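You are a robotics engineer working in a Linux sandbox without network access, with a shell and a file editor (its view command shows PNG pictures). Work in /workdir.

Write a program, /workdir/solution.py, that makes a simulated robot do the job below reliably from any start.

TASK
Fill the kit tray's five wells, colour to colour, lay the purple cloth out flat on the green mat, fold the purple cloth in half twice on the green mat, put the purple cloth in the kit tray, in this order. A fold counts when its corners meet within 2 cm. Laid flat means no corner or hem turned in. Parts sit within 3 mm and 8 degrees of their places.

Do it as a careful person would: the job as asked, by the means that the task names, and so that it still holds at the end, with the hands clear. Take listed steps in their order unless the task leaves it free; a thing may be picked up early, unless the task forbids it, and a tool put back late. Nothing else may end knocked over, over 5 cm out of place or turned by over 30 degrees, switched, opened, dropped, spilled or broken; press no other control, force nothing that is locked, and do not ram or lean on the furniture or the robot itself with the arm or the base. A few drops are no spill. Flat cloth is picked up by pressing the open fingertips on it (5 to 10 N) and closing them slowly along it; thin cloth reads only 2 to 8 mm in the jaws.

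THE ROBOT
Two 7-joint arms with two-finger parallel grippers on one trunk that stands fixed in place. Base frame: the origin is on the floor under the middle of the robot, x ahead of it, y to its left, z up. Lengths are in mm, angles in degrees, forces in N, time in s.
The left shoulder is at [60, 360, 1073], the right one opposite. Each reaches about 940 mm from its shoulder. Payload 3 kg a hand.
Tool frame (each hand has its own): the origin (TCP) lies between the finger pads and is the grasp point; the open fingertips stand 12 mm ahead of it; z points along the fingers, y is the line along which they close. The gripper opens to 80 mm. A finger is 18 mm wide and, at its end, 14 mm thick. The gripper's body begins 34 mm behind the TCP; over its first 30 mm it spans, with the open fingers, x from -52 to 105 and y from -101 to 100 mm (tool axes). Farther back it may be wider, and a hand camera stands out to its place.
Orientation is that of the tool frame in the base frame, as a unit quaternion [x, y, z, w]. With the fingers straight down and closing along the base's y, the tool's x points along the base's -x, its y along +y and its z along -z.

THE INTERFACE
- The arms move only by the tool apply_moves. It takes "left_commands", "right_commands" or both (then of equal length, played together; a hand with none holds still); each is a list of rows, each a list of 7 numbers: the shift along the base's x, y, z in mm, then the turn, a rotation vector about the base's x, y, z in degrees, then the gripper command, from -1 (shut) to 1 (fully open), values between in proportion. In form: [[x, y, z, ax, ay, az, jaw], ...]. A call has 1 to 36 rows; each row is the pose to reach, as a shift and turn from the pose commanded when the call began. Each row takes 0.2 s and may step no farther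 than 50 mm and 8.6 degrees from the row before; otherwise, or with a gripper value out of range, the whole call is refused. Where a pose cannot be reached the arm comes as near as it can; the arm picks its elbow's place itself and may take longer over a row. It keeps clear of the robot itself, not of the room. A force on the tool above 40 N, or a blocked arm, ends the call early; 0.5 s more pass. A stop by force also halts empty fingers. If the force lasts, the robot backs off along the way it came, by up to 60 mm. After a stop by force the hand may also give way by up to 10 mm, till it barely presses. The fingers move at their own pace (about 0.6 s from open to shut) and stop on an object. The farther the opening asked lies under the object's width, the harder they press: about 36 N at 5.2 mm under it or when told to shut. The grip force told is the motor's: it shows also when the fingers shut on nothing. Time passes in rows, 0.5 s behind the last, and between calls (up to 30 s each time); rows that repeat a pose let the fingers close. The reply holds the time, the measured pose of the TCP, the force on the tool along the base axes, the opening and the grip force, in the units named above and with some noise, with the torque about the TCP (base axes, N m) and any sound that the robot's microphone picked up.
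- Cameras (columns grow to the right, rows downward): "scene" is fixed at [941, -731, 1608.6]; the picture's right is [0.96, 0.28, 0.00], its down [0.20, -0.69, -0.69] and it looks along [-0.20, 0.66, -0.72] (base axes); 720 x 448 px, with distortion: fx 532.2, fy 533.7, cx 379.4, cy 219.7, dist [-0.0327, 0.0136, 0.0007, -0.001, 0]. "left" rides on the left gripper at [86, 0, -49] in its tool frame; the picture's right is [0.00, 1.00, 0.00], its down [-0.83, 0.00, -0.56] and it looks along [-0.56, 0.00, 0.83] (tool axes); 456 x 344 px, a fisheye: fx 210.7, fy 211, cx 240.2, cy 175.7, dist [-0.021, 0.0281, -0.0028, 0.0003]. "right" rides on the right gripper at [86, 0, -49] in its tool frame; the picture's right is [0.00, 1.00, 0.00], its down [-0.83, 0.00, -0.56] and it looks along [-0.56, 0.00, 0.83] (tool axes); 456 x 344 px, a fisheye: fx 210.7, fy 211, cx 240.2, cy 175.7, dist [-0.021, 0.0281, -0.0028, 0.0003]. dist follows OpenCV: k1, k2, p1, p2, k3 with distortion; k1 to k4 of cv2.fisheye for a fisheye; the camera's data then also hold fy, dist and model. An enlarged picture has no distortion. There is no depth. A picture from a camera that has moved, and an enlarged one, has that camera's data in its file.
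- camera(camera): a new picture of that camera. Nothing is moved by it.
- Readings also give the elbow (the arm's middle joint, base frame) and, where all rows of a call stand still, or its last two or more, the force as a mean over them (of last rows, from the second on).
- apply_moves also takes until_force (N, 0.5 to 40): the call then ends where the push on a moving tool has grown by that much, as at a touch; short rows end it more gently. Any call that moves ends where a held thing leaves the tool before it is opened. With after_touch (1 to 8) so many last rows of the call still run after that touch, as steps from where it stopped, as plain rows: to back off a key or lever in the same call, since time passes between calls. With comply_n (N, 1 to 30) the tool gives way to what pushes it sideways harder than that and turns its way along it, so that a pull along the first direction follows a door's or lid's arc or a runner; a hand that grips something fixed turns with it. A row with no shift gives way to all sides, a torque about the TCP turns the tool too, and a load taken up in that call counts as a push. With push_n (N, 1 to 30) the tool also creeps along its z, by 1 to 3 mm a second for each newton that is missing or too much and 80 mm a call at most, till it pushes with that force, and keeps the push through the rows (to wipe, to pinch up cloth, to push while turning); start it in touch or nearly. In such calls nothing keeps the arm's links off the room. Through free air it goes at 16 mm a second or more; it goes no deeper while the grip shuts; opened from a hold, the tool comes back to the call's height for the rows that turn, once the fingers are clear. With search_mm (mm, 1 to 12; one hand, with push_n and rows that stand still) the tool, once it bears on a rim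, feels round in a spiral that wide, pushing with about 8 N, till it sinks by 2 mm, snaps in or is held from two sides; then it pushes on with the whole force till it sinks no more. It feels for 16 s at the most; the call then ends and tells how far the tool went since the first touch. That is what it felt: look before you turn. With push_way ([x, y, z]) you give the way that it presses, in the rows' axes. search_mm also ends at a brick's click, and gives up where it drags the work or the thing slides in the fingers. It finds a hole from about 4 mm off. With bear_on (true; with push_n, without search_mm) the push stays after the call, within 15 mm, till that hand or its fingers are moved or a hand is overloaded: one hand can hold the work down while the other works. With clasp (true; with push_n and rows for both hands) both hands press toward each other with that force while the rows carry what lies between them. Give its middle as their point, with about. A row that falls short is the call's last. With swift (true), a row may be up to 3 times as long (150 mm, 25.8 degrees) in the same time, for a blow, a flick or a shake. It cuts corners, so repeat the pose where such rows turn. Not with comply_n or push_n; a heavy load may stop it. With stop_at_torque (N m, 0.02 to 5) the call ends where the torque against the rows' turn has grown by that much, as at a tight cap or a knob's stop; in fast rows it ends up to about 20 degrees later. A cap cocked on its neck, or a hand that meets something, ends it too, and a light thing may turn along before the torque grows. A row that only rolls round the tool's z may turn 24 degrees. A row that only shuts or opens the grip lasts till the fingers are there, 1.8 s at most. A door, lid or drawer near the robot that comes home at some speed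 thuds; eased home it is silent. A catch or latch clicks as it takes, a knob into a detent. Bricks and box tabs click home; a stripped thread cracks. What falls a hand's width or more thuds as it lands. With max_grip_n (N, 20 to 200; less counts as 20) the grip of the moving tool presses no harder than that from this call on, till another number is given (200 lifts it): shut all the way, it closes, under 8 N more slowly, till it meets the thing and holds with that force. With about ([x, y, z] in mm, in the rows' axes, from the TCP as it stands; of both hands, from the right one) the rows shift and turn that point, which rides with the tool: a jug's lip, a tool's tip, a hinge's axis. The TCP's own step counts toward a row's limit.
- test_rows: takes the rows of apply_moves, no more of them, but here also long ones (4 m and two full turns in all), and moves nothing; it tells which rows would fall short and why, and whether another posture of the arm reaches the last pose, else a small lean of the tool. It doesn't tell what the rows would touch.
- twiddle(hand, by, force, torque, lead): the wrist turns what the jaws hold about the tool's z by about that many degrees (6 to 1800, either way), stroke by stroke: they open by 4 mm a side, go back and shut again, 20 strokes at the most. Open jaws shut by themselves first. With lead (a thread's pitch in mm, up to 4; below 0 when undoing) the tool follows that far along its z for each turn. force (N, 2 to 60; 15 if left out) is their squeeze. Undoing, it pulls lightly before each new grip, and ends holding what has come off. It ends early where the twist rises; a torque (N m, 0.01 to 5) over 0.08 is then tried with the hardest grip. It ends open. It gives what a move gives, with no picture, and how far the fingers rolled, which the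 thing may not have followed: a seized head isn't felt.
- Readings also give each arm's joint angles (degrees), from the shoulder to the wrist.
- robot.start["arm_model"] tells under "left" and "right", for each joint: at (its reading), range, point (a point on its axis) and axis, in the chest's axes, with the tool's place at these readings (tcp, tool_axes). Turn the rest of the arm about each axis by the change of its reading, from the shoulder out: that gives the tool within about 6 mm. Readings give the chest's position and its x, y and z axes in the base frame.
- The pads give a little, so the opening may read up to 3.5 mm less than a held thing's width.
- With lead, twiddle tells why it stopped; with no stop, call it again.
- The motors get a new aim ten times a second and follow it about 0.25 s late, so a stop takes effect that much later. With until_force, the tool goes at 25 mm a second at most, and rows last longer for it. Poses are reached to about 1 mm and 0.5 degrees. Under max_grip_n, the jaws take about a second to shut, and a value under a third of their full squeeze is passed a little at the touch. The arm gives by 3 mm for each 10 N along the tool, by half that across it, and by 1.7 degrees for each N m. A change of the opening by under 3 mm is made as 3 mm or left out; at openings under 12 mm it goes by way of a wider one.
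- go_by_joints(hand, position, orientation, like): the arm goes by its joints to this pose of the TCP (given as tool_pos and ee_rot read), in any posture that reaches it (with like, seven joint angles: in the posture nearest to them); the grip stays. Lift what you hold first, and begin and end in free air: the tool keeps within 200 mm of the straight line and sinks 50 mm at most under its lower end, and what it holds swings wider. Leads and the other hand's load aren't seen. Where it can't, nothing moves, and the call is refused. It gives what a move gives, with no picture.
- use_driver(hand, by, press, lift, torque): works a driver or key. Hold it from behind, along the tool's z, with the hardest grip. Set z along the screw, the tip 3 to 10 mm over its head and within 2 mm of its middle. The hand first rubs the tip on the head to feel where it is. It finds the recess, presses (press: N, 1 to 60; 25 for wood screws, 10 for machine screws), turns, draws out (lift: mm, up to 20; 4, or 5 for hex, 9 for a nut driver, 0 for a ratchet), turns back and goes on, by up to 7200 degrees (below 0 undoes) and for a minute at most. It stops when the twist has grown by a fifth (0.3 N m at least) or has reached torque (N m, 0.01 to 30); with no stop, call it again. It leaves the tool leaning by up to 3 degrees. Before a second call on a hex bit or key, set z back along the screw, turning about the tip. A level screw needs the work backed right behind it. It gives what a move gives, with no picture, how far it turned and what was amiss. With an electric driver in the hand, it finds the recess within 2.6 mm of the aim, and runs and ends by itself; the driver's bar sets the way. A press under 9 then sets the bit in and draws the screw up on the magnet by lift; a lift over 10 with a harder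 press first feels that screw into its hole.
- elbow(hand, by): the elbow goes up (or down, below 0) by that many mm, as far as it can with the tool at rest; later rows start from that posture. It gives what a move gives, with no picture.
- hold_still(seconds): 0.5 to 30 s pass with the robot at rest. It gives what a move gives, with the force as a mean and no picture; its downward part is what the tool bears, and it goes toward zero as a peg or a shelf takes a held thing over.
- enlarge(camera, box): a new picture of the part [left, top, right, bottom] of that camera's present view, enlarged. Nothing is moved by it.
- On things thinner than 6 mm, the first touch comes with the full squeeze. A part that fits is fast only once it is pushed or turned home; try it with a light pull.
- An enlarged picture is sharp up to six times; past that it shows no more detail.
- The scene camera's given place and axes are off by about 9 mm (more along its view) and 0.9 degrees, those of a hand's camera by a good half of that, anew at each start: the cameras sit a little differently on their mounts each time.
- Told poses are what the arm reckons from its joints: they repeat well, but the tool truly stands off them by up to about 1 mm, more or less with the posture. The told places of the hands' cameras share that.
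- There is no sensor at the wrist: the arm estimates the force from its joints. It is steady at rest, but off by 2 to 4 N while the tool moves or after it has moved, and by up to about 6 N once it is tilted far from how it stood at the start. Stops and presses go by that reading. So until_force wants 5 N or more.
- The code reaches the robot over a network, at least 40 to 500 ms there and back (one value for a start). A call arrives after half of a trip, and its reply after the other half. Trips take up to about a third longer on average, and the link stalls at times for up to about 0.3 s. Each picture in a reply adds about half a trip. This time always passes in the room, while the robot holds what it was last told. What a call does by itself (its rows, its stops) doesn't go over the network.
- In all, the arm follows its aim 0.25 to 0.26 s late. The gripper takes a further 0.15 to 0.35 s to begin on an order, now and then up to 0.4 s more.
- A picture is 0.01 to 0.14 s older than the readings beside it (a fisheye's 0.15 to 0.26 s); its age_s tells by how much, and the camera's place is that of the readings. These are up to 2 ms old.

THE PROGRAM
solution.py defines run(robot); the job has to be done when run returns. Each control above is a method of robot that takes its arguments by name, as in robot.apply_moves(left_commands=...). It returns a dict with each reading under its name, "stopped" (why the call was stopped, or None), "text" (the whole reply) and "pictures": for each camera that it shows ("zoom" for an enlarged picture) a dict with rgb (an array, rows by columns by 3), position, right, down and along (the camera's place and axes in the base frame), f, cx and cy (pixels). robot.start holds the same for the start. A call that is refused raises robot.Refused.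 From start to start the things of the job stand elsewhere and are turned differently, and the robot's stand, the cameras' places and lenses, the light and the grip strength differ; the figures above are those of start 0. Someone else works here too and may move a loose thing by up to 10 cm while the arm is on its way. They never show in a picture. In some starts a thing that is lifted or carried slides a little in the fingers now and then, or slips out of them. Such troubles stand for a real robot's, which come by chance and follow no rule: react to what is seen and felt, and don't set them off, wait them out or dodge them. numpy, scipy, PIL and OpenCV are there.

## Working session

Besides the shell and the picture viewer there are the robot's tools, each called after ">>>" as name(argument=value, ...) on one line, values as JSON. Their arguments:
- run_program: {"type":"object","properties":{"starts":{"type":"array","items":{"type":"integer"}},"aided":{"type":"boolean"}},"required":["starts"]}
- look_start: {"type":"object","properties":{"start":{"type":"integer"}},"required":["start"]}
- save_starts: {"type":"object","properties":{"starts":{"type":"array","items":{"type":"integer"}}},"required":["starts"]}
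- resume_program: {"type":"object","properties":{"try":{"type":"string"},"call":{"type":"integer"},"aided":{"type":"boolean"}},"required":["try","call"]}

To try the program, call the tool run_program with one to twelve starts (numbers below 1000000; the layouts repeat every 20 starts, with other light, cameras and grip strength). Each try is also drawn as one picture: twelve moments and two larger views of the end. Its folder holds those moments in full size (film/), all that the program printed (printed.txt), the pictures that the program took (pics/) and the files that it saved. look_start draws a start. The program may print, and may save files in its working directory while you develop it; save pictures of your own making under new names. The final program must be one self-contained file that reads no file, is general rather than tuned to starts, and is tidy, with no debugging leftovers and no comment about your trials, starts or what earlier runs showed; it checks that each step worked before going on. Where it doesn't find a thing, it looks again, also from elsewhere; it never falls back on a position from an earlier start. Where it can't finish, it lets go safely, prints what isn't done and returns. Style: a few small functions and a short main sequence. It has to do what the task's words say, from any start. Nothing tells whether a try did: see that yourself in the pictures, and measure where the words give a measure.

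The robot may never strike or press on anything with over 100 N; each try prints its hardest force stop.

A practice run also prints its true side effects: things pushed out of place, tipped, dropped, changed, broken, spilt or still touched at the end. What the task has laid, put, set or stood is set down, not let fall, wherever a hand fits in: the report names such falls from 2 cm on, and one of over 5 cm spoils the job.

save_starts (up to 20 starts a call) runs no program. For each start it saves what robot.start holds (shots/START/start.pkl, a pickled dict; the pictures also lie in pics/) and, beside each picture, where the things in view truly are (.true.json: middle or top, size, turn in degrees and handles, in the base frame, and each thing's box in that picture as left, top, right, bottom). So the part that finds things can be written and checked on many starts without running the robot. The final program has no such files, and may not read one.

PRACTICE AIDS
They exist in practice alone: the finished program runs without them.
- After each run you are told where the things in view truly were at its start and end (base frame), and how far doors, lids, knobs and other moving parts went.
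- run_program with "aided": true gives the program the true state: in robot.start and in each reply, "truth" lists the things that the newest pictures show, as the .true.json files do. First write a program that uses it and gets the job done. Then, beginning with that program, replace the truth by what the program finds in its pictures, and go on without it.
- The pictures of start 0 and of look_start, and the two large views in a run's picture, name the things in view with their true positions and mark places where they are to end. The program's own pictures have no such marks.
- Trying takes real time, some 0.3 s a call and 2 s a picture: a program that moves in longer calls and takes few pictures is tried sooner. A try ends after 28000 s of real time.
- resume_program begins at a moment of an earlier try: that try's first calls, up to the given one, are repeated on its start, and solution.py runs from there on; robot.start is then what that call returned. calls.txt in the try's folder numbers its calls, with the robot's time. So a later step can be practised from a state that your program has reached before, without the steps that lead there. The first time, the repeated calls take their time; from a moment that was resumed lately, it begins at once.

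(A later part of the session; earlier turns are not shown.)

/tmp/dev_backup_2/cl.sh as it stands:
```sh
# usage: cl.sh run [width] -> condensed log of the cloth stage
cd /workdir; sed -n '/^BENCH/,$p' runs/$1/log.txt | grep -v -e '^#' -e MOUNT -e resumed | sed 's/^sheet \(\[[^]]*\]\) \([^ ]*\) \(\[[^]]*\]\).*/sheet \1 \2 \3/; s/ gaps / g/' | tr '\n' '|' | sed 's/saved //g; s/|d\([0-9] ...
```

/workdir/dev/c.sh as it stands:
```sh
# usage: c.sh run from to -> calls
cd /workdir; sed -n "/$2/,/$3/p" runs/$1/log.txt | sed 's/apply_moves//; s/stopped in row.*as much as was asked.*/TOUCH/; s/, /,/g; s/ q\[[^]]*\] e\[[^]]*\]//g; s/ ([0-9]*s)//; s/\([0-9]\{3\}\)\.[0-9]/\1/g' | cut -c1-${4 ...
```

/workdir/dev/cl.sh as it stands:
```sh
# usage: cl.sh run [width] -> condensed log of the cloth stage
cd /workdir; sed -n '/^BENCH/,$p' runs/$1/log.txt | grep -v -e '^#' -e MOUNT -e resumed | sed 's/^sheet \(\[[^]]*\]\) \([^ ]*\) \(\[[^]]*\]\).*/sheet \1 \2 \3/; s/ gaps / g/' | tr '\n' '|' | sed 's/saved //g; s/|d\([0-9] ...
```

>>> run_program(starts=[1,2,4,5,6,7,9,10], aided=true)

```text
start 1: the program ran to its end; ended at 700 s after 282 calls; force stops 0; side effects: none; picture: runs/056_start1/film.png
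truly, at the start (base frame, mm): air bulb middle [611.0, -280.0, 784.0], turned -108.0 degrees; pocket spray middle [611.0, -80.0, 790.0], turned -107.0 degrees; gel pot middle [584.0, -12.0, 763.0], turned -77.0 degrees; key brush middle [604.0, -225.0, 781.0], turned -92.0 degrees; lens pen middle [571.0, -161.0, 773.0], turned -89.0 degrees; purple cloth middle [796.0, -354.0, 760.0], its own corners [[742.0, -428.0, 742.0], [810.0, -381.0, 741.0], [921.0, -359.0, 741.0], [690.0, -273.0, 741.0]], 31% lying open; green mat top [885.0, 360.0, 740.0], turned -90.0 degrees; kit tray top [745.0, -110.0, 744.0], turned -90.0 degrees; portable drive middle [660.0, -510.0, 748.0], turned -86.0 degrees
truly, at the end (base frame, mm): air bulb middle [871.0, -35.0, 788.0], turned -154.0 degrees; pocket spray middle [872.0, -82.0, 794.0], turned -102.0 degrees; gel pot middle [872.0, -124.0, 767.0], turned -29.0 degrees; key brush middle [871.0, -163.0, 785.0], turned -52.0 degrees; lens pen middle [872.0, -196.0, 777.0], turned -55.0 degrees; purple cloth middle [743.0, -113.0, 748.0], its own corners [[665.0, -178.0, 747.0], [671.0, -181.0, 748.0], [673.0, -182.0, 752.0], [669.0, -183.0, 745.0]], 27% lying open; green mat top [885.0, 360.0, 740.0], turned -90.0 degrees; kit tray top [745.0, -110.0, 744.0], turned -90.0 degrees; kit tray middle [776.0, -110.0, 753.0], turned -90.0 degrees; blue t-shirt middle [804.0, 554.0, 786.0], its own corners (two of the hem, then the upper outer ends) [[902.0, 510.0, 742.0], [870.0, 529.0, 741.0], [901.0, 593.0, 770.0], [900.0, 579.0, 744.0]], the middle of its top edge [745.0, 575.0, 819.0], 12% lying open; portable drive middle [660.0, -510.0, 748.0], turned -86.0 degrees; usb hub middle [800.0, -510.0, 749.0], turned -95.0 degrees
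truly, parts that move: flat mailing box left front ear turns from 90 (shut) to 0 (open) degrees: -0 at the start, -0 to -0 on the way, -0 at the end; flat mailing box left side turns from 90 (shut) to 0 (open) degrees: 0 at the start, 0 to 0 on the way, 0 at the end; flat mailing box left back ear turns from 90 (shut) to 0 (open) degrees: 0 at the start, 0 to 0 on the way, 0 at the end; flat mailing box left lid wing turns from 90 (shut) to 0 (open) degrees: 0 at the start, 0 to 0 on the way, 0 at the end; flat mailing box wall top turns from 90 (shut) to 0 (open) degrees: -0 at the start, -0 to -0 on the way, -0 at the end

start 2: the program ran to its end; ended at 755 s after 290 calls; force stops 0; side effects: none; picture: runs/056_start2/film.png
truly, at the start (base frame, mm): air bulb middle [630.0, -276.0, 784.0], turned -98.0 degrees; pocket spray middle [615.0, -91.0, 790.0], turned -91.0 degrees; gel pot middle [592.0, -15.0, 763.0], turned -98.0 degrees; key brush middle [597.0, -188.0, 781.0], turned -81.0 degrees; lens pen middle [597.0, -139.0, 773.0], turned -86.0 degrees; purple cloth middle [796.0, -354.0, 760.0], its own corners [[742.0, -428.0, 742.0], [810.0, -381.0, 741.0], [921.0, -359.0, 741.0], [690.0, -273.0, 741.0]], 31% lying open; green mat top [885.0, 360.0, 740.0], turned -90.0 degrees; kit tray top [745.0, -110.0, 744.0], turned -90.0 degrees; portable drive middle [660.0, -510.0, 748.0], turned -86.0 degrees; usb hub middle [800.0, -510.0, 749.0], turned -95.0 degrees; flat mailing box left front ear middle [643.0, -601.0, 741.0], turned to -0.0 degrees (shut 90.0, open 0.0)
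truly, at the end (base frame, mm): air bulb middle [871.0, -37.0, 788.0], turned -125.0 degrees; pocket spray middle [871.0, -82.0, 794.0], turned 17.0 degrees; gel pot middle [873.0, -124.0, 767.0], turned -54.0 degrees; key brush middle [871.0, -163.0, 785.0], turned -45.0 degrees; lens pen middle [871.0, -196.0, 777.0], turned -2.0 degrees; purple cloth middle [741.0, -115.0, 748.0], its own corners [[666.0, -184.0, 747.0], [671.0, -181.0, 748.0], [676.0, -185.0, 750.0], [665.0, -186.0, 745.0]], 26% lying open; green mat top [885.0, 360.0, 740.0], turned -90.0 degrees; kit tray top [745.0, -110.0, 744.0], turned -90.0 degrees; kit tray middle [776.0, -110.0, 753.0], turned -90.0 degrees; blue t-shirt middle [804.0, 554.0, 786.0], its own corners (two of the hem, then the upper outer ends) [[902.0, 510.0, 742.0], [870.0, 529.0, 741.0], [901.0, 593.0, 770.0], [900.0, 579.0, 744.0]], the middle of its top edge [745.0, 575.0, 819.0], 12% lying open; portable drive middle [660.0, -510.0, 748.0], turned -86.0 degrees; usb hub middle [800.0, -510.0, 749.0], turned -95.0 degrees
truly, parts that move: flat mailing box left front ear turns from 90 (shut) to 0 (open) degrees: -0 at the start, -0 to -0 on the way, -0 at the end; flat mailing box left side turns from 90 (shut) to 0 (open) degrees: 0 at the start, 0 to 0 on the way, 0 at the end; flat mailing box left back ear turns from 90 (shut) to 0 (open) degrees: 0 at the start, 0 to 0 on the way, 0 at the end; flat mailing box left lid wing turns from 90 (shut) to 0 (open) degrees: 0 at the start, 0 to 0 on the way, 0 at the end

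start 4: the program ran to its end; ended at 641 s after 290 calls; force stops 0; side effects: none; picture: runs/056_start4/film.png
truly, at the start (base frame, mm): air bulb middle [663.0, -319.0, 784.0], turned -71.0 degrees; pocket spray middle [563.0, -87.0, 790.0], turned -85.0 degrees; gel pot middle [585.0, -21.0, 763.0], turned -94.0 degrees; key brush middle [626.0, -258.0, 781.0], turned -90.0 degrees; lens pen middle [568.0, -185.0, 773.0], turned -84.0 degrees; purple cloth middle [796.0, -354.0, 760.0], its own corners [[742.0, -428.0, 742.0], [810.0, -380.0, 741.0], [921.0, -359.0, 741.0], [690.0, -272.0, 741.0]], 31% lying open; green mat top [885.0, 360.0, 740.0], turned -90.0 degrees; kit tray top [745.0, -110.0, 744.0], turned -90.0 degrees; portable drive middle [660.0, -510.0, 748.0], turned -86.0 degrees; flat mailing box left front ear middle [644.0, -601.0, 741.0], turned to -0.0 degrees (shut 90.0, open 0.0)
truly, at the end (base frame, mm): air bulb middle [871.0, -34.0, 788.0], turned -108.0 degrees; pocket spray middle [871.0, -81.0, 794.0], turned -55.0 degrees; gel pot middle [871.0, -124.0, 767.0], turned -7.0 degrees; key brush middle [871.0, -163.0, 785.0], turned -47.0 degrees; lens pen middle [872.0, -195.0, 777.0], turned -67.0 degrees; purple cloth middle [738.0, -113.0, 748.0], its own corners [[663.0, -182.0, 747.0], [665.0, -179.0, 748.0], [671.0, -182.0, 754.0], [662.0, -183.0, 745.0]], 26% lying open; green mat top [885.0, 360.0, 740.0], turned -90.0 degrees; kit tray top [745.0, -110.0, 744.0], turned -90.0 degrees; kit tray middle [776.0, -110.0, 753.0], turned -90.0 degrees; blue t-shirt middle [804.0, 554.0, 786.0], its own corners (two of the hem, then the upper outer ends) [[902.0, 511.0, 742.0], [870.0, 530.0, 741.0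], [900.0, 594.0, 770.0], [900.0, 579.0, 744.0]], the middle of its top edge [745.0, 576.0, 819.0], 12% lying open; portable drive middle [660.0, -510.0, 748.0], turned -86.0 degrees; usb hub middle [800.0, -510.0, 749.0], turned -95.0 degrees
truly, parts that move: flat mailing box left front ear turns from 90 (shut) to 0 (open) degrees: -0 at the start, -0 to -0 on the way, -0 at the end; flat mailing box left side turns from 90 (shut) to 0 (open) degrees: 0 at the start, 0 to 0 on the way, 0 at the end; flat mailing box left back ear turns from 90 (shut) to 0 (open) degrees: 0 at the start, 0 to 0 on the way, 0 at the end; flat mailing box left lid wing turns from 90 (shut) to 0 (open) degrees: 0 at the start, 0 to 0 on the way, 0 at the end; flat mailing box inner wall turns from 90 (shut) to 0 (open) degrees: 0 at the start, 0 to 0 on the way, 0 at the end; flat mailing box wall top turns from 90 (shut) to 0 (open) degrees: -0 at the start, -0 to -0 on the way, -0 at the end; flat mailing box front wall turns from 90 (shut) to 0 (open) degrees: -0 at the start, -0 to -0 on the way, -0 at the end

start 5: the program ran to its end; ended at 611 s after 282 calls; force stops 0; side effects: none; picture: runs/056_start5/film.png
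truly, at the start (base frame, mm): air bulb middle [655.0, -312.0, 784.0], turned -97.0 degrees; pocket spray middle [604.0, -82.0, 790.0], turned -96.0 degrees; gel pot middle [591.0, -17.0, 763.0], turned -67.0 degrees; key brush middle [587.0, -189.0, 781.0], turned -67.0 degrees; lens pen middle [559.0, -141.0, 773.0], turned -87.0 degrees; purple cloth middle [796.0, -354.0, 760.0], its own corners [[742.0, -428.0, 742.0], [810.0, -380.0, 741.0], [921.0, -359.0, 741.0], [690.0, -272.0, 741.0]], 31% lying open; green mat top [885.0, 360.0, 740.0], turned -90.0 degrees; kit tray top [745.0, -110.0, 744.0], turned -90.0 degrees; portable drive middle [660.0, -510.0, 748.0], turned -86.0 degrees; flat mailing box left front ear middle [644.0, -601.0, 741.0], turned to -0.0 degrees (shut 90.0, open 0.0); kit tray middle [776.0, -110.0, 753.0], turned -90.0 degrees
truly, at the end (base frame, mm): air bulb middle [870.0, -34.0, 788.0], turned -90.0 degrees; pocket spray middle [870.0, -81.0, 794.0], turned -30.0 degrees; gel pot middle [872.0, -123.0, 767.0], turned -4.0 degrees; key brush middle [873.0, -163.0, 785.0], turned -31.0 degrees; lens pen middle [873.0, -195.0, 777.0], turned -48.0 degrees; purple cloth middle [738.0, -112.0, 748.0], its own corners [[663.0, -181.0, 747.0], [668.0, -178.0, 748.0], [672.0, -180.0, 751.0], [662.0, -184.0, 745.0]], 27% lying open; green mat top [885.0, 360.0, 740.0], turned -90.0 degrees; kit tray top [745.0, -110.0, 744.0], turned -90.0 degrees; kit tray middle [776.0, -110.0, 753.0], turned -90.0 degrees; blue t-shirt middle [804.0, 554.0, 786.0], its own corners (two of the hem, then the upper outer ends) [[902.0, 511.0, 742.0], [870.0, 530.0, 741.0], [900.0, 594.0, 770.0], [900.0, 579.0, 744.0]], the middle of its top edge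 [745.0, 576.0, 819.0], 12% lying open; portable drive middle [660.0, -510.0, 748.0], turned -86.0 degrees; usb hub middle [800.0, -510.0, 749.0], turned -95.0 degrees
truly, parts that move: flat mailing box left front ear turns from 90 (shut) to 0 (open) degrees: -0 at the start, -0 to -0 on the way, -0 at the end; flat mailing box left side turns from 90 (shut) to 0 (open) degrees: 0 at the start, 0 to 0 on the way, 0 at the end; flat mailing box left back ear turns from 90 (shut) to 0 (open) degrees: 0 at the start, 0 to 0 on the way, 0 at the end; flat mailing box left lid wing turns from 90 (shut) to 0 (open) degrees: 0 at the start, 0 to 0 on the way, 0 at the end

start 6: the program ran to its end; ended at 790 s after 314 calls; force stops 0; side effects: none; picture: runs/056_start6/film.png
truly, at the start (base frame, mm): air bulb middle [610.0, -271.0, 784.0], turned -67.0 degrees; pocket spray middle [577.0, -91.0, 790.0], turned -83.0 degrees; gel pot middle [579.0, -18.0, 763.0], turned -101.0 degrees; key brush middle [601.0, -198.0, 781.0], turned -118.0 degrees; lens pen middle [566.0, -155.0, 773.0], turned -78.0 degrees; purple cloth middle [796.0, -354.0, 760.0], its own corners [[742.0, -428.0, 742.0], [810.0, -380.0, 741.0], [921.0, -359.0, 741.0], [690.0, -272.0, 741.0]], 31% lying open; green mat top [885.0, 360.0, 740.0], turned -90.0 degrees; kit tray top [745.0, -110.0, 744.0], turned -90.0 degrees; portable drive middle [660.0, -510.0, 748.0], turned -86.0 degrees; flat mailing box left front ear middle [644.0, -601.0, 741.0], turned to -0.0 degrees (shut 90.0, open 0.0); usb hub middle [800.0, -510.0, 749.0], turned -95.0 degrees; flat mailing box left side middle [740.0, -601.0, 741.0], turned to 0.0 degrees (shut 90.0, open 0.0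); kit tray middle [776.0, -110.0, 753.0], turned -90.0 degrees; blue t-shirt middle [804.0, 554.0, 786.0], its own corners (two of the hem, then the upper outer ends) [[902.0, 511.0, 742.0], [870.0, 530.0, 741.0], [900.0, 594.0, 770.0], [900.0, 579.0, 744.0]], the middle of its top edge [745.0, 576.0, 819.0], 12% lying open
truly, at the end (base frame, mm): air bulb middle [872.0, -36.0, 788.0], turned -80.0 degrees; pocket spray middle [872.0, -81.0, 794.0], turned -21.0 degrees; gel pot middle [871.0, -124.0, 767.0], turned -33.0 degrees; key brush middle [872.0, -163.0, 785.0], turned -82.0 degrees; lens pen middle [872.0, -196.0, 777.0], turned -44.0 degrees; purple cloth middle [741.0, -111.0, 748.0], its own corners [[666.0, -180.0, 747.0], [669.0, -175.0, 748.0], [674.0, -179.0, 751.0], [665.0, -181.0, 745.0]], 27% lying open; green mat top [885.0, 360.0, 740.0], turned -90.0 degrees; kit tray top [745.0, -110.0, 744.0], turned -90.0 degrees; kit tray middle [776.0, -110.0, 753.0], turned -90.0 degrees; blue t-shirt middle [804.0, 554.0, 786.0], its own corners (two of the hem, then the upper outer ends) [[902.0, 511.0, 742.0], [870.0, 530.0, 741.0], [900.0, 594.0, 770.0], [900.0, 579.0, 744.0]], the middle of its top edge [745.0, 576.0, 819.0], 12% lying open; portable drive middle [660.0, -510.0, 748.0], turned -86.0 degrees; usb hub middle [800.0, -510.0, 749.0], turned -95.0 degrees
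truly, parts that move: flat mailing box left front ear turns from 90 (shut) to 0 (open) degrees: -0 at the start, -0 to -0 on the way, -0 at the end; flat mailing box left side turns from 90 (shut) to 0 (open) degrees: 0 at the start, 0 to 0 on the way, 0 at the end; flat mailing box left back ear turns from 90 (shut) to 0 (open) degrees: 0 at the start, 0 to 0 on the way, 0 at the end; flat mailing box left lid wing turns from 90 (shut) to 0 (open) degrees: 0 at the start, 0 to 0 on the way, 0 at the end; flat mailing box inner wall turns from 90 (shut) to 0 (open) degrees: 0 at the start, 0 to 0 on the way, 0 at the end; flat mailing box wall top turns from 90 (shut) to 0 (open) degrees: -0 at the start, -0 to -0 on the way, -0 at the end; flat mailing box front wall turns from 90 (shut) to 0 (open) degrees: -0 at the start, -0 to -0 on the way, -0 at the end

start 7: the program ran to its end; ended at 617 s after 286 calls; force stops 0; side effects: none; picture: runs/056_start7/film.png
truly, at the start (base frame, mm): air bulb middle [597.0, -274.0, 784.0], turned -99.0 degrees; pocket spray middle [587.0, -97.0, 790.0], turned -66.0 degrees; gel pot middle [576.0, -15.0, 763.0], turned -82.0 degrees; key brush middle [603.0, -195.0, 781.0], turned -91.0 degrees; lens pen middle [620.0, -145.0, 773.0], turned -66.0 degrees; purple cloth middle [796.0, -354.0, 760.0], its own corners [[742.0, -428.0, 742.0], [810.0, -381.0, 741.0], [921.0, -359.0, 741.0], [690.0, -273.0, 741.0]], 31% lying open; green mat top [885.0, 360.0, 740.0], turned -90.0 degrees; kit tray top [745.0, -110.0, 744.0], turned -90.0 degrees; portable drive middle [660.0, -510.0, 748.0], turned -86.0 degrees
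truly, at the end (base frame, mm): air bulb middle [871.0, -36.0, 788.0], turned -102.0 degrees; pocket spray middle [872.0, -81.0, 794.0], turned -13.0 degrees; gel pot middle [872.0, -124.0, 767.0], turned -30.0 degrees; key brush middle [872.0, -164.0, 785.0], turned -54.0 degrees; lens pen middle [872.0, -195.0, 777.0], turned 24.0 degrees; purple cloth middle [741.0, -113.0, 748.0], its own corners [[665.0, -179.0, 747.0], [669.0, -178.0, 748.0], [675.0, -182.0, 752.0], [664.0, -180.0, 745.0]], 26% lying open; green mat top [885.0, 360.0, 740.0], turned -90.0 degrees; kit tray top [745.0, -110.0, 744.0], turned -90.0 degrees; kit tray middle [776.0, -110.0, 753.0], turned -90.0 degrees; blue t-shirt middle [804.0, 554.0, 786.0], its own corners (two of the hem, then the upper outer ends) [[902.0, 510.0, 742.0], [870.0, 529.0, 741.0], [901.0, 593.0, 770.0], [900.0, 579.0, 744.0]], the middle of its top edge [745.0, 575.0, 819.0], 12% lying open; portable drive middle [660.0, -510.0, 748.0], turned -86.0 degrees; usb hub middle [800.0, -510.0, 749.0], turned -95.0 degrees
truly, parts that move: flat mailing box left front ear turns from 90 (shut) to 0 (open) degrees: -0 at the start, -0 to -0 on the way, -0 at the end; flat mailing box left side turns from 90 (shut) to 0 (open) degrees: 0 at the start, 0 to 0 on the way, 0 at the end; flat mailing box left back ear turns from 90 (shut) to 0 (open) degrees: 0 at the start, 0 to 0 on the way, 0 at the end; flat mailing box left lid wing turns from 90 (shut) to 0 (open) degrees: 0 at the start, 0 to 0 on the way, 0 at the end

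start 9: the program ran to its end; ended at 613 s after 285 calls; force stops 0; side effects: none; picture: runs/056_start9/film.png
truly, at the start (base frame, mm): air bulb middle [627.0, -278.0, 784.0], turned -70.0 degrees; pocket spray middle [611.0, -89.0, 790.0], turned -80.0 degrees; gel pot middle [579.0, -16.0, 763.0], turned -70.0 degrees; key brush middle [586.0, -207.0, 781.0], turned -108.0 degrees; lens pen middle [566.0, -165.0, 773.0], turned -96.0 degrees; purple cloth middle [796.0, -354.0, 760.0], its own corners [[742.0, -428.0, 742.0], [810.0, -381.0, 741.0], [921.0, -359.0, 741.0], [690.0, -273.0, 741.0]], 31% lying open; green mat top [885.0, 360.0, 740.0], turned -90.0 degrees; kit tray top [745.0, -110.0, 744.0], turned -90.0 degrees; portable drive middle [660.0, -510.0, 748.0], turned -86.0 degrees; flat mailing box left front ear middle [643.0, -601.0, 741.0], turned to -0.0 degrees (shut 90.0, open 0.0); usb hub middle [800.0, -510.0, 749.0], turned -95.0 degrees; flat mailing box left side middle [740.0, -601.0, 741.0], turned to 0.0 degrees (shut 90.0, open 0.0)
truly, at the end (base frame, mm): air bulb middle [870.0, -36.0, 788.0], turned -105.0 degrees; pocket spray middle [871.0, -80.0, 794.0], turned -78.0 degrees; gel pot middle [872.0, -123.0, 767.0], turned -28.0 degrees; key brush middle [872.0, -163.0, 785.0], turned -70.0 degrees; lens pen middle [871.0, -194.0, 777.0], turned -35.0 degrees; purple cloth middle [739.0, -116.0, 748.0], its own corners [[666.0, -188.0, 747.0], [672.0, -185.0, 748.0], [677.0, -188.0, 753.0], [665.0, -189.0, 745.0]], 26% lying open; green mat top [885.0, 360.0, 740.0], turned -90.0 degrees; kit tray top [745.0, -110.0, 744.0], turned -90.0 degrees; kit tray middle [776.0, -110.0, 753.0],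 turned -90.0 degrees; blue t-shirt middle [804.0, 554.0, 786.0], its own corners (two of the hem, then the upper outer ends) [[902.0, 510.0, 742.0], [870.0, 529.0, 741.0], [901.0, 593.0, 770.0], [900.0, 579.0, 744.0]], the middle of its top edge [745.0, 575.0, 819.0], 12% lying open; portable drive middle [660.0, -510.0, 748.0], turned -86.0 degrees; usb hub middle [800.0, -510.0, 749.0], turned -95.0 degrees
truly, parts that move: flat mailing box left front ear turns from 90 (shut) to 0 (open) degrees: -0 at the start, -0 to -0 on the way, -0 at the end; flat mailing box left side turns from 90 (shut) to 0 (open) degrees: 0 at the start, 0 to 0 on the way, 0 at the end; flat mailing box left back ear turns from 90 (shut) to 0 (open) degrees: 0 at the start, 0 to 0 on the way, 0 at the end; flat mailing box left lid wing turns from 90 (shut) to 0 (open) degrees: 0 at the start, 0 to 0 on the way, 0 at the end

start 10: the program ran to its end; ended at 630 s after 286 calls; force stops 0; side effects: none; picture: runs/056_start10/film.png
truly, at the start (base frame, mm): air bulb middle [619.0, -269.0, 784.0], turned -98.0 degrees; pocket spray middle [614.0, -86.0, 790.0], turned -94.0 degrees; gel pot middle [582.0, -10.0, 763.0], turned -92.0 degrees; key brush middle [572.0, -185.0, 781.0], turned -103.0 degrees; lens pen middle [597.0, -129.0, 773.0], turned -89.0 degrees; purple cloth middle [796.0, -354.0, 760.0], its own corners [[742.0, -428.0, 742.0], [810.0, -381.0, 741.0], [921.0, -359.0, 741.0], [690.0, -273.0, 741.0]], 31% lying open; green mat top [885.0, 360.0, 740.0], turned -90.0 degrees; kit tray top [745.0, -110.0, 744.0], turned -90.0 degrees; portable drive middle [660.0, -510.0, 748.0], turned -86.0 degrees; flat mailing box left front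 ear middle [643.0, -601.0, 741.0], turned to -0.0 degrees (shut 90.0, open 0.0); usb hub middle [800.0, -510.0, 749.0], turned -95.0 degrees; flat mailing box left side middle [740.0, -601.0, 741.0], turned to 0.0 degrees (shut 90.0, open 0.0); flat mailing box inner wall middle [594.0, -725.0, 741.0], turned to 0.0 degrees (shut 90.0, open 0.0); flat mailing box wall top middle [620.0, -725.0, 741.0], turned to -0.0 degrees (shut 90.0, open 0.0); flat mailing box front wall middle [646.0, -725.0, 741.0], turned to -0.0 degrees (shut 90.0, open 0.0); flat mailing box left back ear middle [834.0, -601.0, 741.0], turned to 0.0 degrees (shut 90.0, open 0.0)
truly, at the end (base frame, mm): air bulb middle [871.0, -36.0, 788.0], turned -130.0 degrees; pocket spray middle [872.0, -82.0, 794.0], turned 28.0 degrees; gel pot middle [871.0, -125.0, 767.0], turned -54.0 degrees; key brush middle [872.0, -163.0, 785.0], turned -68.0 degrees; lens pen middle [872.0, -195.0, 777.0], turned -1.0 degrees; purple cloth middle [740.0, -114.0, 748.0], its own corners [[662.0, -182.0, 746.0], [669.0, -181.0, 748.0], [674.0, -184.0, 752.0], [664.0, -184.0, 745.0]], 26% lying open; green mat top [885.0, 360.0, 740.0], turned -90.0 degrees; kit tray top [745.0, -110.0, 744.0], turned -90.0 degrees; kit tray middle [776.0, -110.0, 753.0], turned -90.0 degrees; blue t-shirt middle [804.0, 554.0, 786.0], its own corners (two of the hem, then the upper outer ends) [[902.0, 510.0, 742.0], [870.0, 529.0, 741.0], [901.0, 593.0, 770.0], [900.0, 579.0, 744.0]], the middle of its top edge [745.0, 575.0, 819.0], 12% lying open; portable drive middle [660.0, -510.0, 748.0], turned -86.0 degrees; usb hub middle [800.0, -510.0, 749.0], turned -95.0 degrees
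truly, parts that move: flat mailing box left front ear turns from 90 (shut) to 0 (open) degrees: -0 at the start, -0 to -0 on the way, -0 at the end; flat mailing box left side turns from 90 (shut) to 0 (open) degrees: 0 at the start, 0 to 0 on the way, 0 at the end; flat mailing box inner wall turns from 90 (shut) to 0 (open) degrees: 0 at the start, 0 to 0 on the way, 0 at the end; flat mailing box wall top turns from 90 (shut) to 0 (open) degrees: -0 at the start, -0 to -0 on the way, -0 at the end; flat mailing box front wall turns from 90 (shut) to 0 (open) degrees: -0 at the start, -0 to -0 on the way, -0 at the end; flat mailing box left back ear turns from 90 (shut) to 0 (open) degrees: 0 at the start, 0 to 0 on the way, 0 at the end; flat mailing box left lid wing turns from 90 (shut) to 0 (open) degrees: 0 at the start, 0 to 0 on the way, 0 at the end
```

```bash
cd /workdir; for s in 1 2 4 5 6 7 9 10; do echo "== $s"; cat runs/056_start$s/printed.txt; grep -e '^flat?' -e '^folded' -e '^stowed' -e TROUBLE -A1 runs/056_start$s/log.txt | grep -v -e '^--' -e '^#' | sed 's/TRUTH \[\[.*\]\]//' | tr '\n' '|' | sed 's/  */ /g; s/|f/\nf/g; s/|s/\ns/g'; echo; done; sh dev/cl.sh 056_start6 260
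```

```text
== 1
flat? 21.77 [ 5.01 12.93 17.45 1.66] [ 0. 12.93 17.45 0. ]| 758.0 0.85 gaps [286, 219, 240, 205, 333, 336]
flat? 1.95 [4.75 0.37 1.81 2.21] [0. 0. 0. 0.]| 750.0 1.0 gaps [297, 294, 298, 295, 419, 417]
folded [6.52 5.57] [ 9.69 13.4 ] [5.1 1.35 3.78 0.99] 5.1| 756.0 0.51 gaps [297, 295, 6, 5, 300, 292]
folded [8.16 3.93] [11.83 7.57] [1.85 1.23 1.7 0.99] 3.17| 760.0 0.26 gaps [4, 8, 9, 5, 6, 5]
stowed [-113.52 -83.39] [46.62 79.65]| 762.0 0.27 gaps [6, 8, 6, 4, 10, 4]|
== 2
flat? 22.76 [ 4.73 13.66 18.76 1.07] [ 0. 13.66 18.76 0. ]| 758.0 0.85 gaps [284, 219, 240, 203, 330, 336]
flat? 2.52 [4.65 1.81 2.15 3.03] [0. 0. 0. 0.]| 749.0 1.0 gaps [296, 291, 296, 296, 417, 416]
folded [6.19 6.44] [ 9.34 12.41] [2.88 2.02 0.54 2.75] 4.47| 753.0 0.5 gaps [297, 294, 2, 5, 294, 297]
folded [6.67 3.95] [7.83 7.24] [3. 0.4 1.21 1.21] 3.0| 757.0 0.26 gaps [2, 5, 3, 5, 6, 5]
stowed [-112.54 -83.13] [41.81 77.71]| 763.0 0.26 gaps [5, 12, 3, 6, 10, 8]|
== 4
flat? 22.13 [ 5.05 13.67 15.7 1.68] [ 0. 13.67 15.7 0. ]| 758.0 0.85 gaps [285, 220, 240, 206, 334, 335]
flat? 3.14 [4.75 1.55 1.9 2.44] [0. 0. 0. 0.]| 751.0 0.99 gaps [295, 291, 296, 294, 417, 414]
folded [4.91 6.67] [7.03 9.35] [2.15 1.14 1.06 1.46] 2.15| 752.0 0.52 gaps [296, 295, 2, 5, 293, 298]
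folded [9.62 2.42] [11.77 6.16] [1.73 0.79 1.55 1.39] 2.57| 756.0 0.26 gaps [4, 10, 2, 9, 9, 6]
stowed [-114.99 -80.15] [40.46 81.23]| 761.0 0.26 gaps [3, 12, 2, 9, 10, 5]|
== 5
flat? 22.81 [ 3.76 15.65 13.08 0.93] [ 0. 15.65 13.08 0. ]| 758.0 0.87 gaps [285, 222, 240, 218, 345, 335]
flat? 2.16 [4.29 1.44 1.7 2.86] [0. 0. 0. 0.]| 749.0 1.0 gaps [296, 292, 297, 296, 417, 417]
folded [5.16 5.5 ] [6.95 8.95] [2.46 1.6 1.47 1.17] 2.46| 751.0 0.52 gaps [295, 295, 2, 4, 295, 295]
folded [6.78 3.91] [8.13 7.5 ] [2.85 0.23 1.61 1.56] 2.85| 758.0 0.27 gaps [2, 6, 3, 4, 6, 4]
stowed [-117.07 -80.87] [38.99 81.94]| 761.0 0.27 gaps [5, 12, 3, 5, 9, 9]|
== 6
flat? 22.77 [ 4.67 13.32 15.75 0.77] [ 0. 13.32 15.75 0. ]| 758.0 0.85 gaps [285, 219, 239, 206, 333, 336]
flat? 2.94 [4.55 1.7 1.83 1.68] [0. 0. 0. 0.]| 750.0 1.0 gaps [296, 292, 297, 296, 417, 417]
folded [5.32 4.96] [ 7.51 10.72] [3.05 0.22 1.44 0.81] 3.7| 751.0 0.53 gaps [296, 295, 2, 4, 296, 295]
folded [7.82 3.89] [9.43 7.32] [2.18 0.71 1.95 0.82] 2.18| 758.0 0.27 gaps [3, 7, 3, 6, 6, 6]
stowed [-112.78 -81.22] [43.43 82.19]| 761.0 0.27 gaps [5, 11, 2, 7, 9, 7]|
== 7
flat? 22.9 [ 3.79 10.94 19.43 1.67] [ 0. 10.94 19.43 0. ]| 756.0 0.85 gaps [287, 218, 239, 201, 330, 336]
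flat? 2.98 [3.47 0.96 1.82 2.5 ] [0. 0. 0. 0.]| 750.0 0.99 gaps [297, 292, 297, 296, 418, 417]
folded [4.88 4.88] [6.49 8.59] [3.64 0.97 0.62 1.21] 3.64| 751.0 0.51 gaps [296, 295, 7, 6, 294, 297]
folded [8. 3.37] [9.23 7.57] [2.06 0.68 1.18 1.29] 2.84| 757.0 0.26 gaps [1, 8, 3, 6, 6, 4]
stowed [-113.01 -82.67] [43.89 80.37]| 761.0 0.26 gaps [4, 13, 2, 8, 11, 6]|
== 9
flat? 22.21 [ 4.8 13.83 15.37 0.98] [ 0. 13.83 15.37 0. ]| 758.0 0.85 gaps [285, 220, 241, 207, 335, 337]
flat? 1.97 [4.49 0.98 1.13 2.8 ] [0. 0. 0. 0.]| 750.0 1.0 gaps [296, 292, 297, 296, 418, 416]
folded [5.61 4.41] [7.35 8.98] [2.14 0.59 0.65 1.07] 3.11| 751.0 0.52 gaps [295, 295, 2, 5, 295, 295]
folded [6.31 3.69] [7.71 6.79] [2.06 0.13 1.58 0.59] 2.06| 757.0 0.26 gaps [2, 7, 1, 5, 7, 3]
stowed [-116.57 -79.62] [39.45 79.44]| 762.0 0.26 gaps [6, 14, 2, 7, 12, 8]|
== 10
flat? 21.75 [ 4.34 13.63 15.27 1.79] [ 0. 13.63 15.27 0. ]| 758.0 0.86 gaps [285, 220, 242, 208, 335, 337]
flat? 1.8 [5.2 0.69 1.61 2.87] [0. 0. 0. 0.]| 747.0 1.0 gaps [297, 293, 296, 296, 419, 416]
folded [5.1 4.23] [6.65 7.47] [2.72 1.89 1.74 1.53] 2.72| 750.0 0.51 gaps [295, 295, 1, 3, 295, 295]
folded [6.97 3.95] [8.48 8.29] [2.5 0.15 1.58 1.58] 2.67| 757.0 0.27 gaps [3, 7, 5, 5, 8, 3]
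stowed [-116.21 -83.85] [41.42 77.09]| 762.0 0.26 gaps [7, 12, 3, 7, 13, 6]|
BENCH [529,11.7,0.26]
d016|sheet [805 -317] 27.1 [166 177]|fill 0.3 False|corner 3.2 [695 -271] -24.9 right [723 -284 754 6.45 0 -58.6 30.]|refined [691 -272] -24.6|spread 2.3
d018|sheet [583 212] 16.8 [290 277]|fill 0.64 True
d019|sheet [735 214] 3.05 [257 282]|fill 0.86 False|flat? 22.7 [4.67 13.3 15.7 0.77] [0 13.3 15.7 0.]|TRUTH [[611,68,741],[597,353,741],[803,341,741],[844,125,747]] 758 0.85 g[285,219,239,206,333,336]
d020|sheet [704 214] 0.52 [262 281]
d021|sheet [646 211] -0.44 [262 280]|d024_hang|TRUTH [[486,72,1058],[481,358,1052],[477,352,755],[512,72,767]] 1058 0.11 g[286,282,292,297,412,404]
d025|sheet [586 213] 1.16 [290 287]|fill 0.65 True
d026|sheet [714 211] -0.38 [293 290]|fill 1.02 False|flat? 2.94 [4.55 1.7 1.83 1.68] [0 0 0 0.]|TRUTH [[860,63,741],[863,359,748],[567,361,744],[563,69,741]] 750 1.0 g[296,292,297,296,417,417]
d027|sheet [653 213] 0.51 [293 290]|laid left [596 365] [505 356] [518 337] [91.0 8.64]|laid right [591 75.3] [507 66.7] [523 85.7] [83.9 8.24]|kept True
d032|sheet [662 221] 0.62 [146 295]|folded [5.32 4.96] [7.51 10.7] [3.05 0.22 1.44 0.81] 3.7|TRUTH [[590,74,741],[588,370,741],[587,370,745],[590,75,743]] 751 0.53 g[296,295,2,4,296,295]
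d033|sheet [722 179] -0.93 [294 145]
d034|sheet [652 178] 0.1 [294 145]|laid left [604 236] [505 250] [519 236] [99.0 -14.9]|laid right [614 94.0] [505 104] [523 118] [108 -11.3]|kept True
d039|sheet [682 170] 3.97 [149 149]|folded [7.82 3.89] [9.43 7.32] [2.18 0.71 1.95 0.82] 2.18|TRUTH [[613,93,742],[611,95,743],[614,93,748],[616,91,741]] 758 0.27 g[3,7,3,6,6,6]
d040|sheet [647 179] 0.16 [149 149]
d041|sheet [579 177] 0.45 [149 150]|d043_shut
d044|sheet [741 -108] -2.01 [152 154]|stowed [-112 -81.2] [43.4 82.1]|TRUTH [[666,-180,747],[669,-175,748],[674,-179,751],[665,-181,745]] 761 0.27 g[5,11,2,7,9,7]|
```

View /workdir/runs/056_start10/film.png

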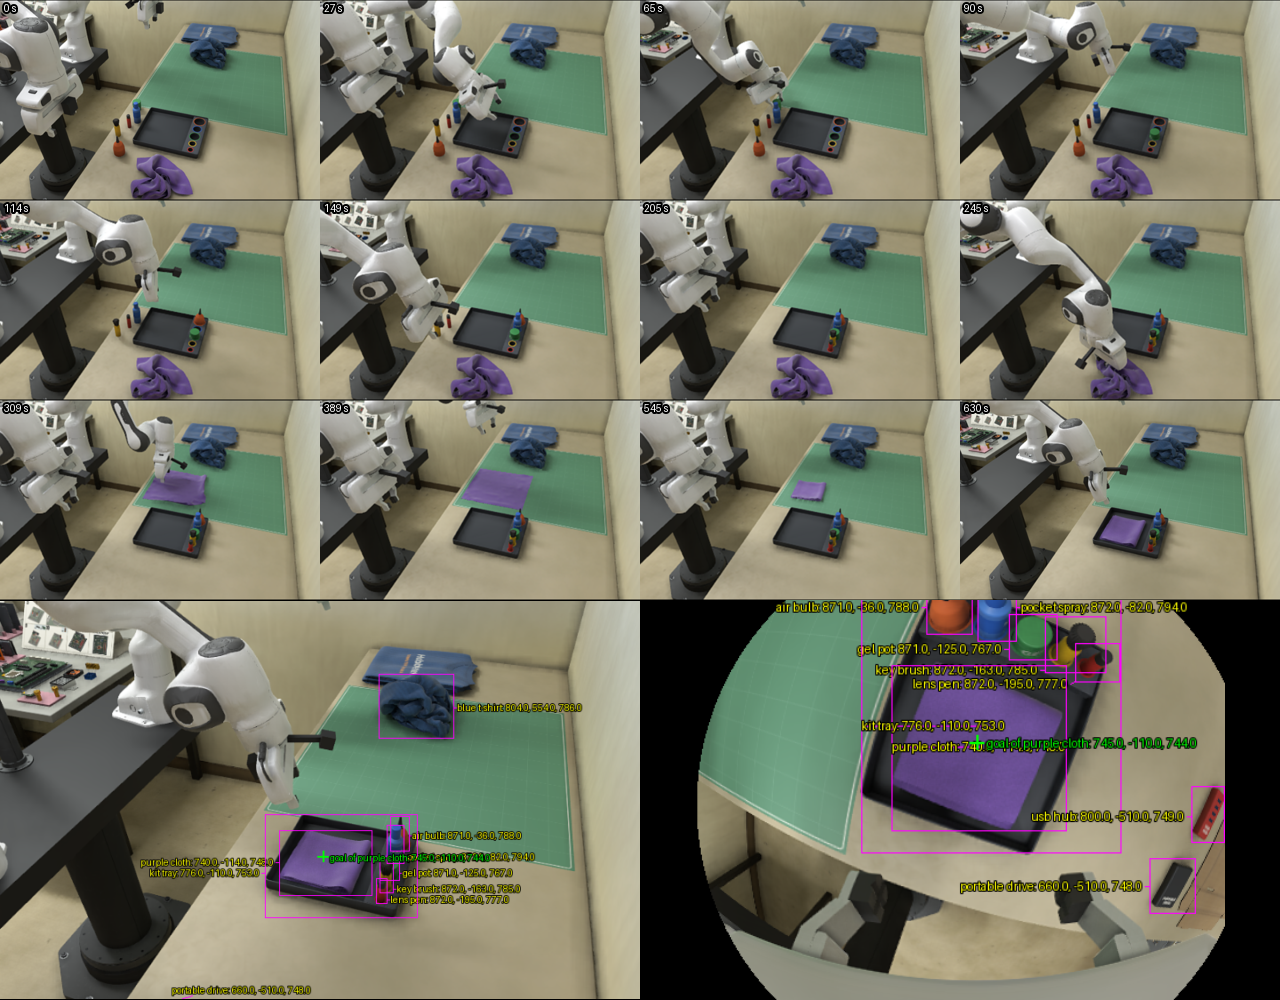

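```bash
cd /workdir && grep -h '^plan' runs/056_*/log.txt | sed 's/\[[^]]*\]//g' | awk '{print $2, $3}' | sort -k2 -n | head -8 | tr '\n' ';'; echo; for s in 0 13; do grep -n -A12 'left the tool\|held thing' runs/055_start$s/log.txt | sed 's/ q\[[^]]*\] e\[[^]]*\]//g' | cut -c1-210 | head -8; grep -B4 'left the tool\|held thing' runs/055_start$s/log.txt | sed 's/ q\[[^]]*\] e\[[^]]*\]//g' | cut -c1-200 | head -4;  grep found runs/055_start$s/log.txt | tail -5; done; python3 - <<'EOF'
import cv2, numpy as np, glob
ims=[cv2.imread(f'/workdir/runs/055_start0/pics/{n}_zoom.png') for n in ('080','083','086')]
print([i.shape for i in ims])
cv2.imwrite('/workdir/dev/s.png', np.vstack([cv2.resize(i,(800,int(800*i.shape[0]/i.shape[1]))) for i in ims]))
EOF
```

```text
red 9.37;orange 11.91;orange 11.93;blue 12.09;green 12.2;blue 12.26;blue 12.3;green 12.5;
33:#35 t=64.1 (3s) apply_moves  r:[615.2, -17.5, 858.8] F[-2.3, 0.2, 2.4] w19.0 g0.1 stopped in row 5 (right hand): the held thing left the tool; the commanded pose is now the {'stopped in row 5 (righ': 'the he
34-#36 t=66.3 (2s) apply_moves  r:[807.2, -124.7, 826.1] F[-0.4, 1.6, 2.5] w0.0 g13.8  
35-#37 t=67.7 (1s) apply_moves  r:[807.0, -124.4, 825.9] F[-0.5, 1.8, 2.9] w8.0 g0.1  
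36-#38 t=69.5 (3s) apply_moves  r:[792.3, -97.9, 909.5] F[-1.3, 0.6, 2.3] w8.0 g0.1  
37-#39 t=73.5 (4s) apply_moves  r:[721.5, -133.7, 942.5] F[0.8, -0.3, -0.2] w8.0 g0.0  
38-#41 t=77.0 (3s) apply_moves  r:[666.8, -333.1, 934.7] F[0.8, 1.0, 0.1] w8.0 g0.0  
39-found green [595.74  14.23 757.95] [-0.52  0.86  0.  ] [0.8  0.95]
40-found orange [ 661.15 -312.42  739.76] [-0. -0.  1.] [0.92 0.95]
#32 t=59.0 (2s) apply_moves  r:[601.1, -8.2, 804.9] F[-1.0, 0.1, 3.6] w52.2 g0.0  
#33 t=60.6 (1s) apply_moves  r:[600.2, -8.4, 779.6] F[-2.1, 0.0, 3.5] w52.2 g0.1  
#34 t=62.6 (2s) apply_moves {'max_grip_n': 25} r:[600.1, -8.3, 779.0] F[-1.7, 0.3, 3.4] w35.6 g21.7  
rise 80
found green [595.74  14.23 757.95] [-0.52  0.86  0.  ] [0.8  0.95]
found orange [ 661.15 -312.42  739.76] [-0. -0.  1.] [0.92 0.95]
found blue [570.28 -82.19 739.81] [-0. -0.  1.] [0.8  0.91]
found red [ 604.86 -138.88  739.69] [0. 0. 1.] [0.49 0.67]
found yellow [ 566.99 -244.78  739.75] [-0. -0.  1.] [0.71 0.89]
61:#58 t=112.2 (2s) apply_moves  r:[589.7, -299.9, 895.6] F[-2.6, -1.5, -1.6] w23.4 g0.4 stopped in row 6 (right hand): the held thing left the tool; the commanded pose is now the {'stopped in row 6 (righ': 'th
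62-#59 t=115.1 (3s) apply_moves  r:[806.7, -34.8, 832.4] F[1.5, 0.0, -0.8] w0.0 g24.4  
63-#60 t=116.7 (2s) apply_moves  r:[806.8, -35.1, 832.6] F[1.5, 0.0, -0.8] w10.1 g0.1  
64-#61 t=118.6 (2s) apply_moves  r:[777.4, -38.5, 911.7] F[0.6, 2.4, -0.9] w10.1 g0.0  
65-#62 t=121.2 (2s) apply_moves  r:[720.3, -133.2, 943.7] F[0.4, 1.9, 1.4] w10.1 g0.1  
66-#64 t=124.6 (3s) apply_moves  r:[666.0, -333.8, 935.7] F[0.0, 0.4, -2.3] w10.1 g0.0  
67-found orange [ 645.53 -319.76  762.  ] [ 0.98 -0.22 -0.  ] [0.85 0.93]
68-found blue [587.61 -93.92 741.03] [0. 0. 1.] [0.88 0.9 ]
#55 t=106.6 (2s) apply_moves  r:[584.0, -305.4, 812.0] F[-0.4, -0.5, -1.7] w55.6 g0.1  
#56 t=108.3 (2s) apply_moves  r:[583.7, -306.3, 786.5] F[-1.7, 0.4, -1.6] w55.6 g0.1  
#57 t=110.5 (3s) apply_moves {'max_grip_n': 25} r:[583.5, -306.4, 786.5] F[-2.7, 0.8, -1.4] w39.2 g24.6  
rise 110
found blue [588.05 -95.43 740.86] [ 0. -0.  1.] [0.88 0.9 ]
found orange [ 645.53 -319.76  762.  ] [ 0.98 -0.22 -0.  ] [0.85 0.93]
found blue [587.61 -93.92 741.03] [0. 0. 1.] [0.88 0.9 ]
found yellow [ 652.53 -275.59  740.97] [-0.  0.  1.] [0.77 0.78]
found red [ 578.51 -198.25  740.94] [0. 0. 1.] [0.55 0.75][ WARN:0@0.008] global loadsave.cpp:275 findDecoder imread_('/workdir/runs/055_start0/pics/080_zoom.png'): can't open/read file: check file path/integrity
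[ WARN:0@0.008] global loadsave.cpp:275 findDecoder imread_('/workdir/runs/055_start0/pics/083_zoom.png'): can't open/read file: check file path/integrity
[ WARN:0@0.008] global loadsave.cpp:275 findDecoder imread_('/workdir/runs/055_start0/pics/086_zoom.png'): can't open/read file: check file path/integrity
Traceback (most recent call last):
  File "<stdin>", line 3, in <module>
AttributeError: 'NoneType' object has no attribute 'shape'
```

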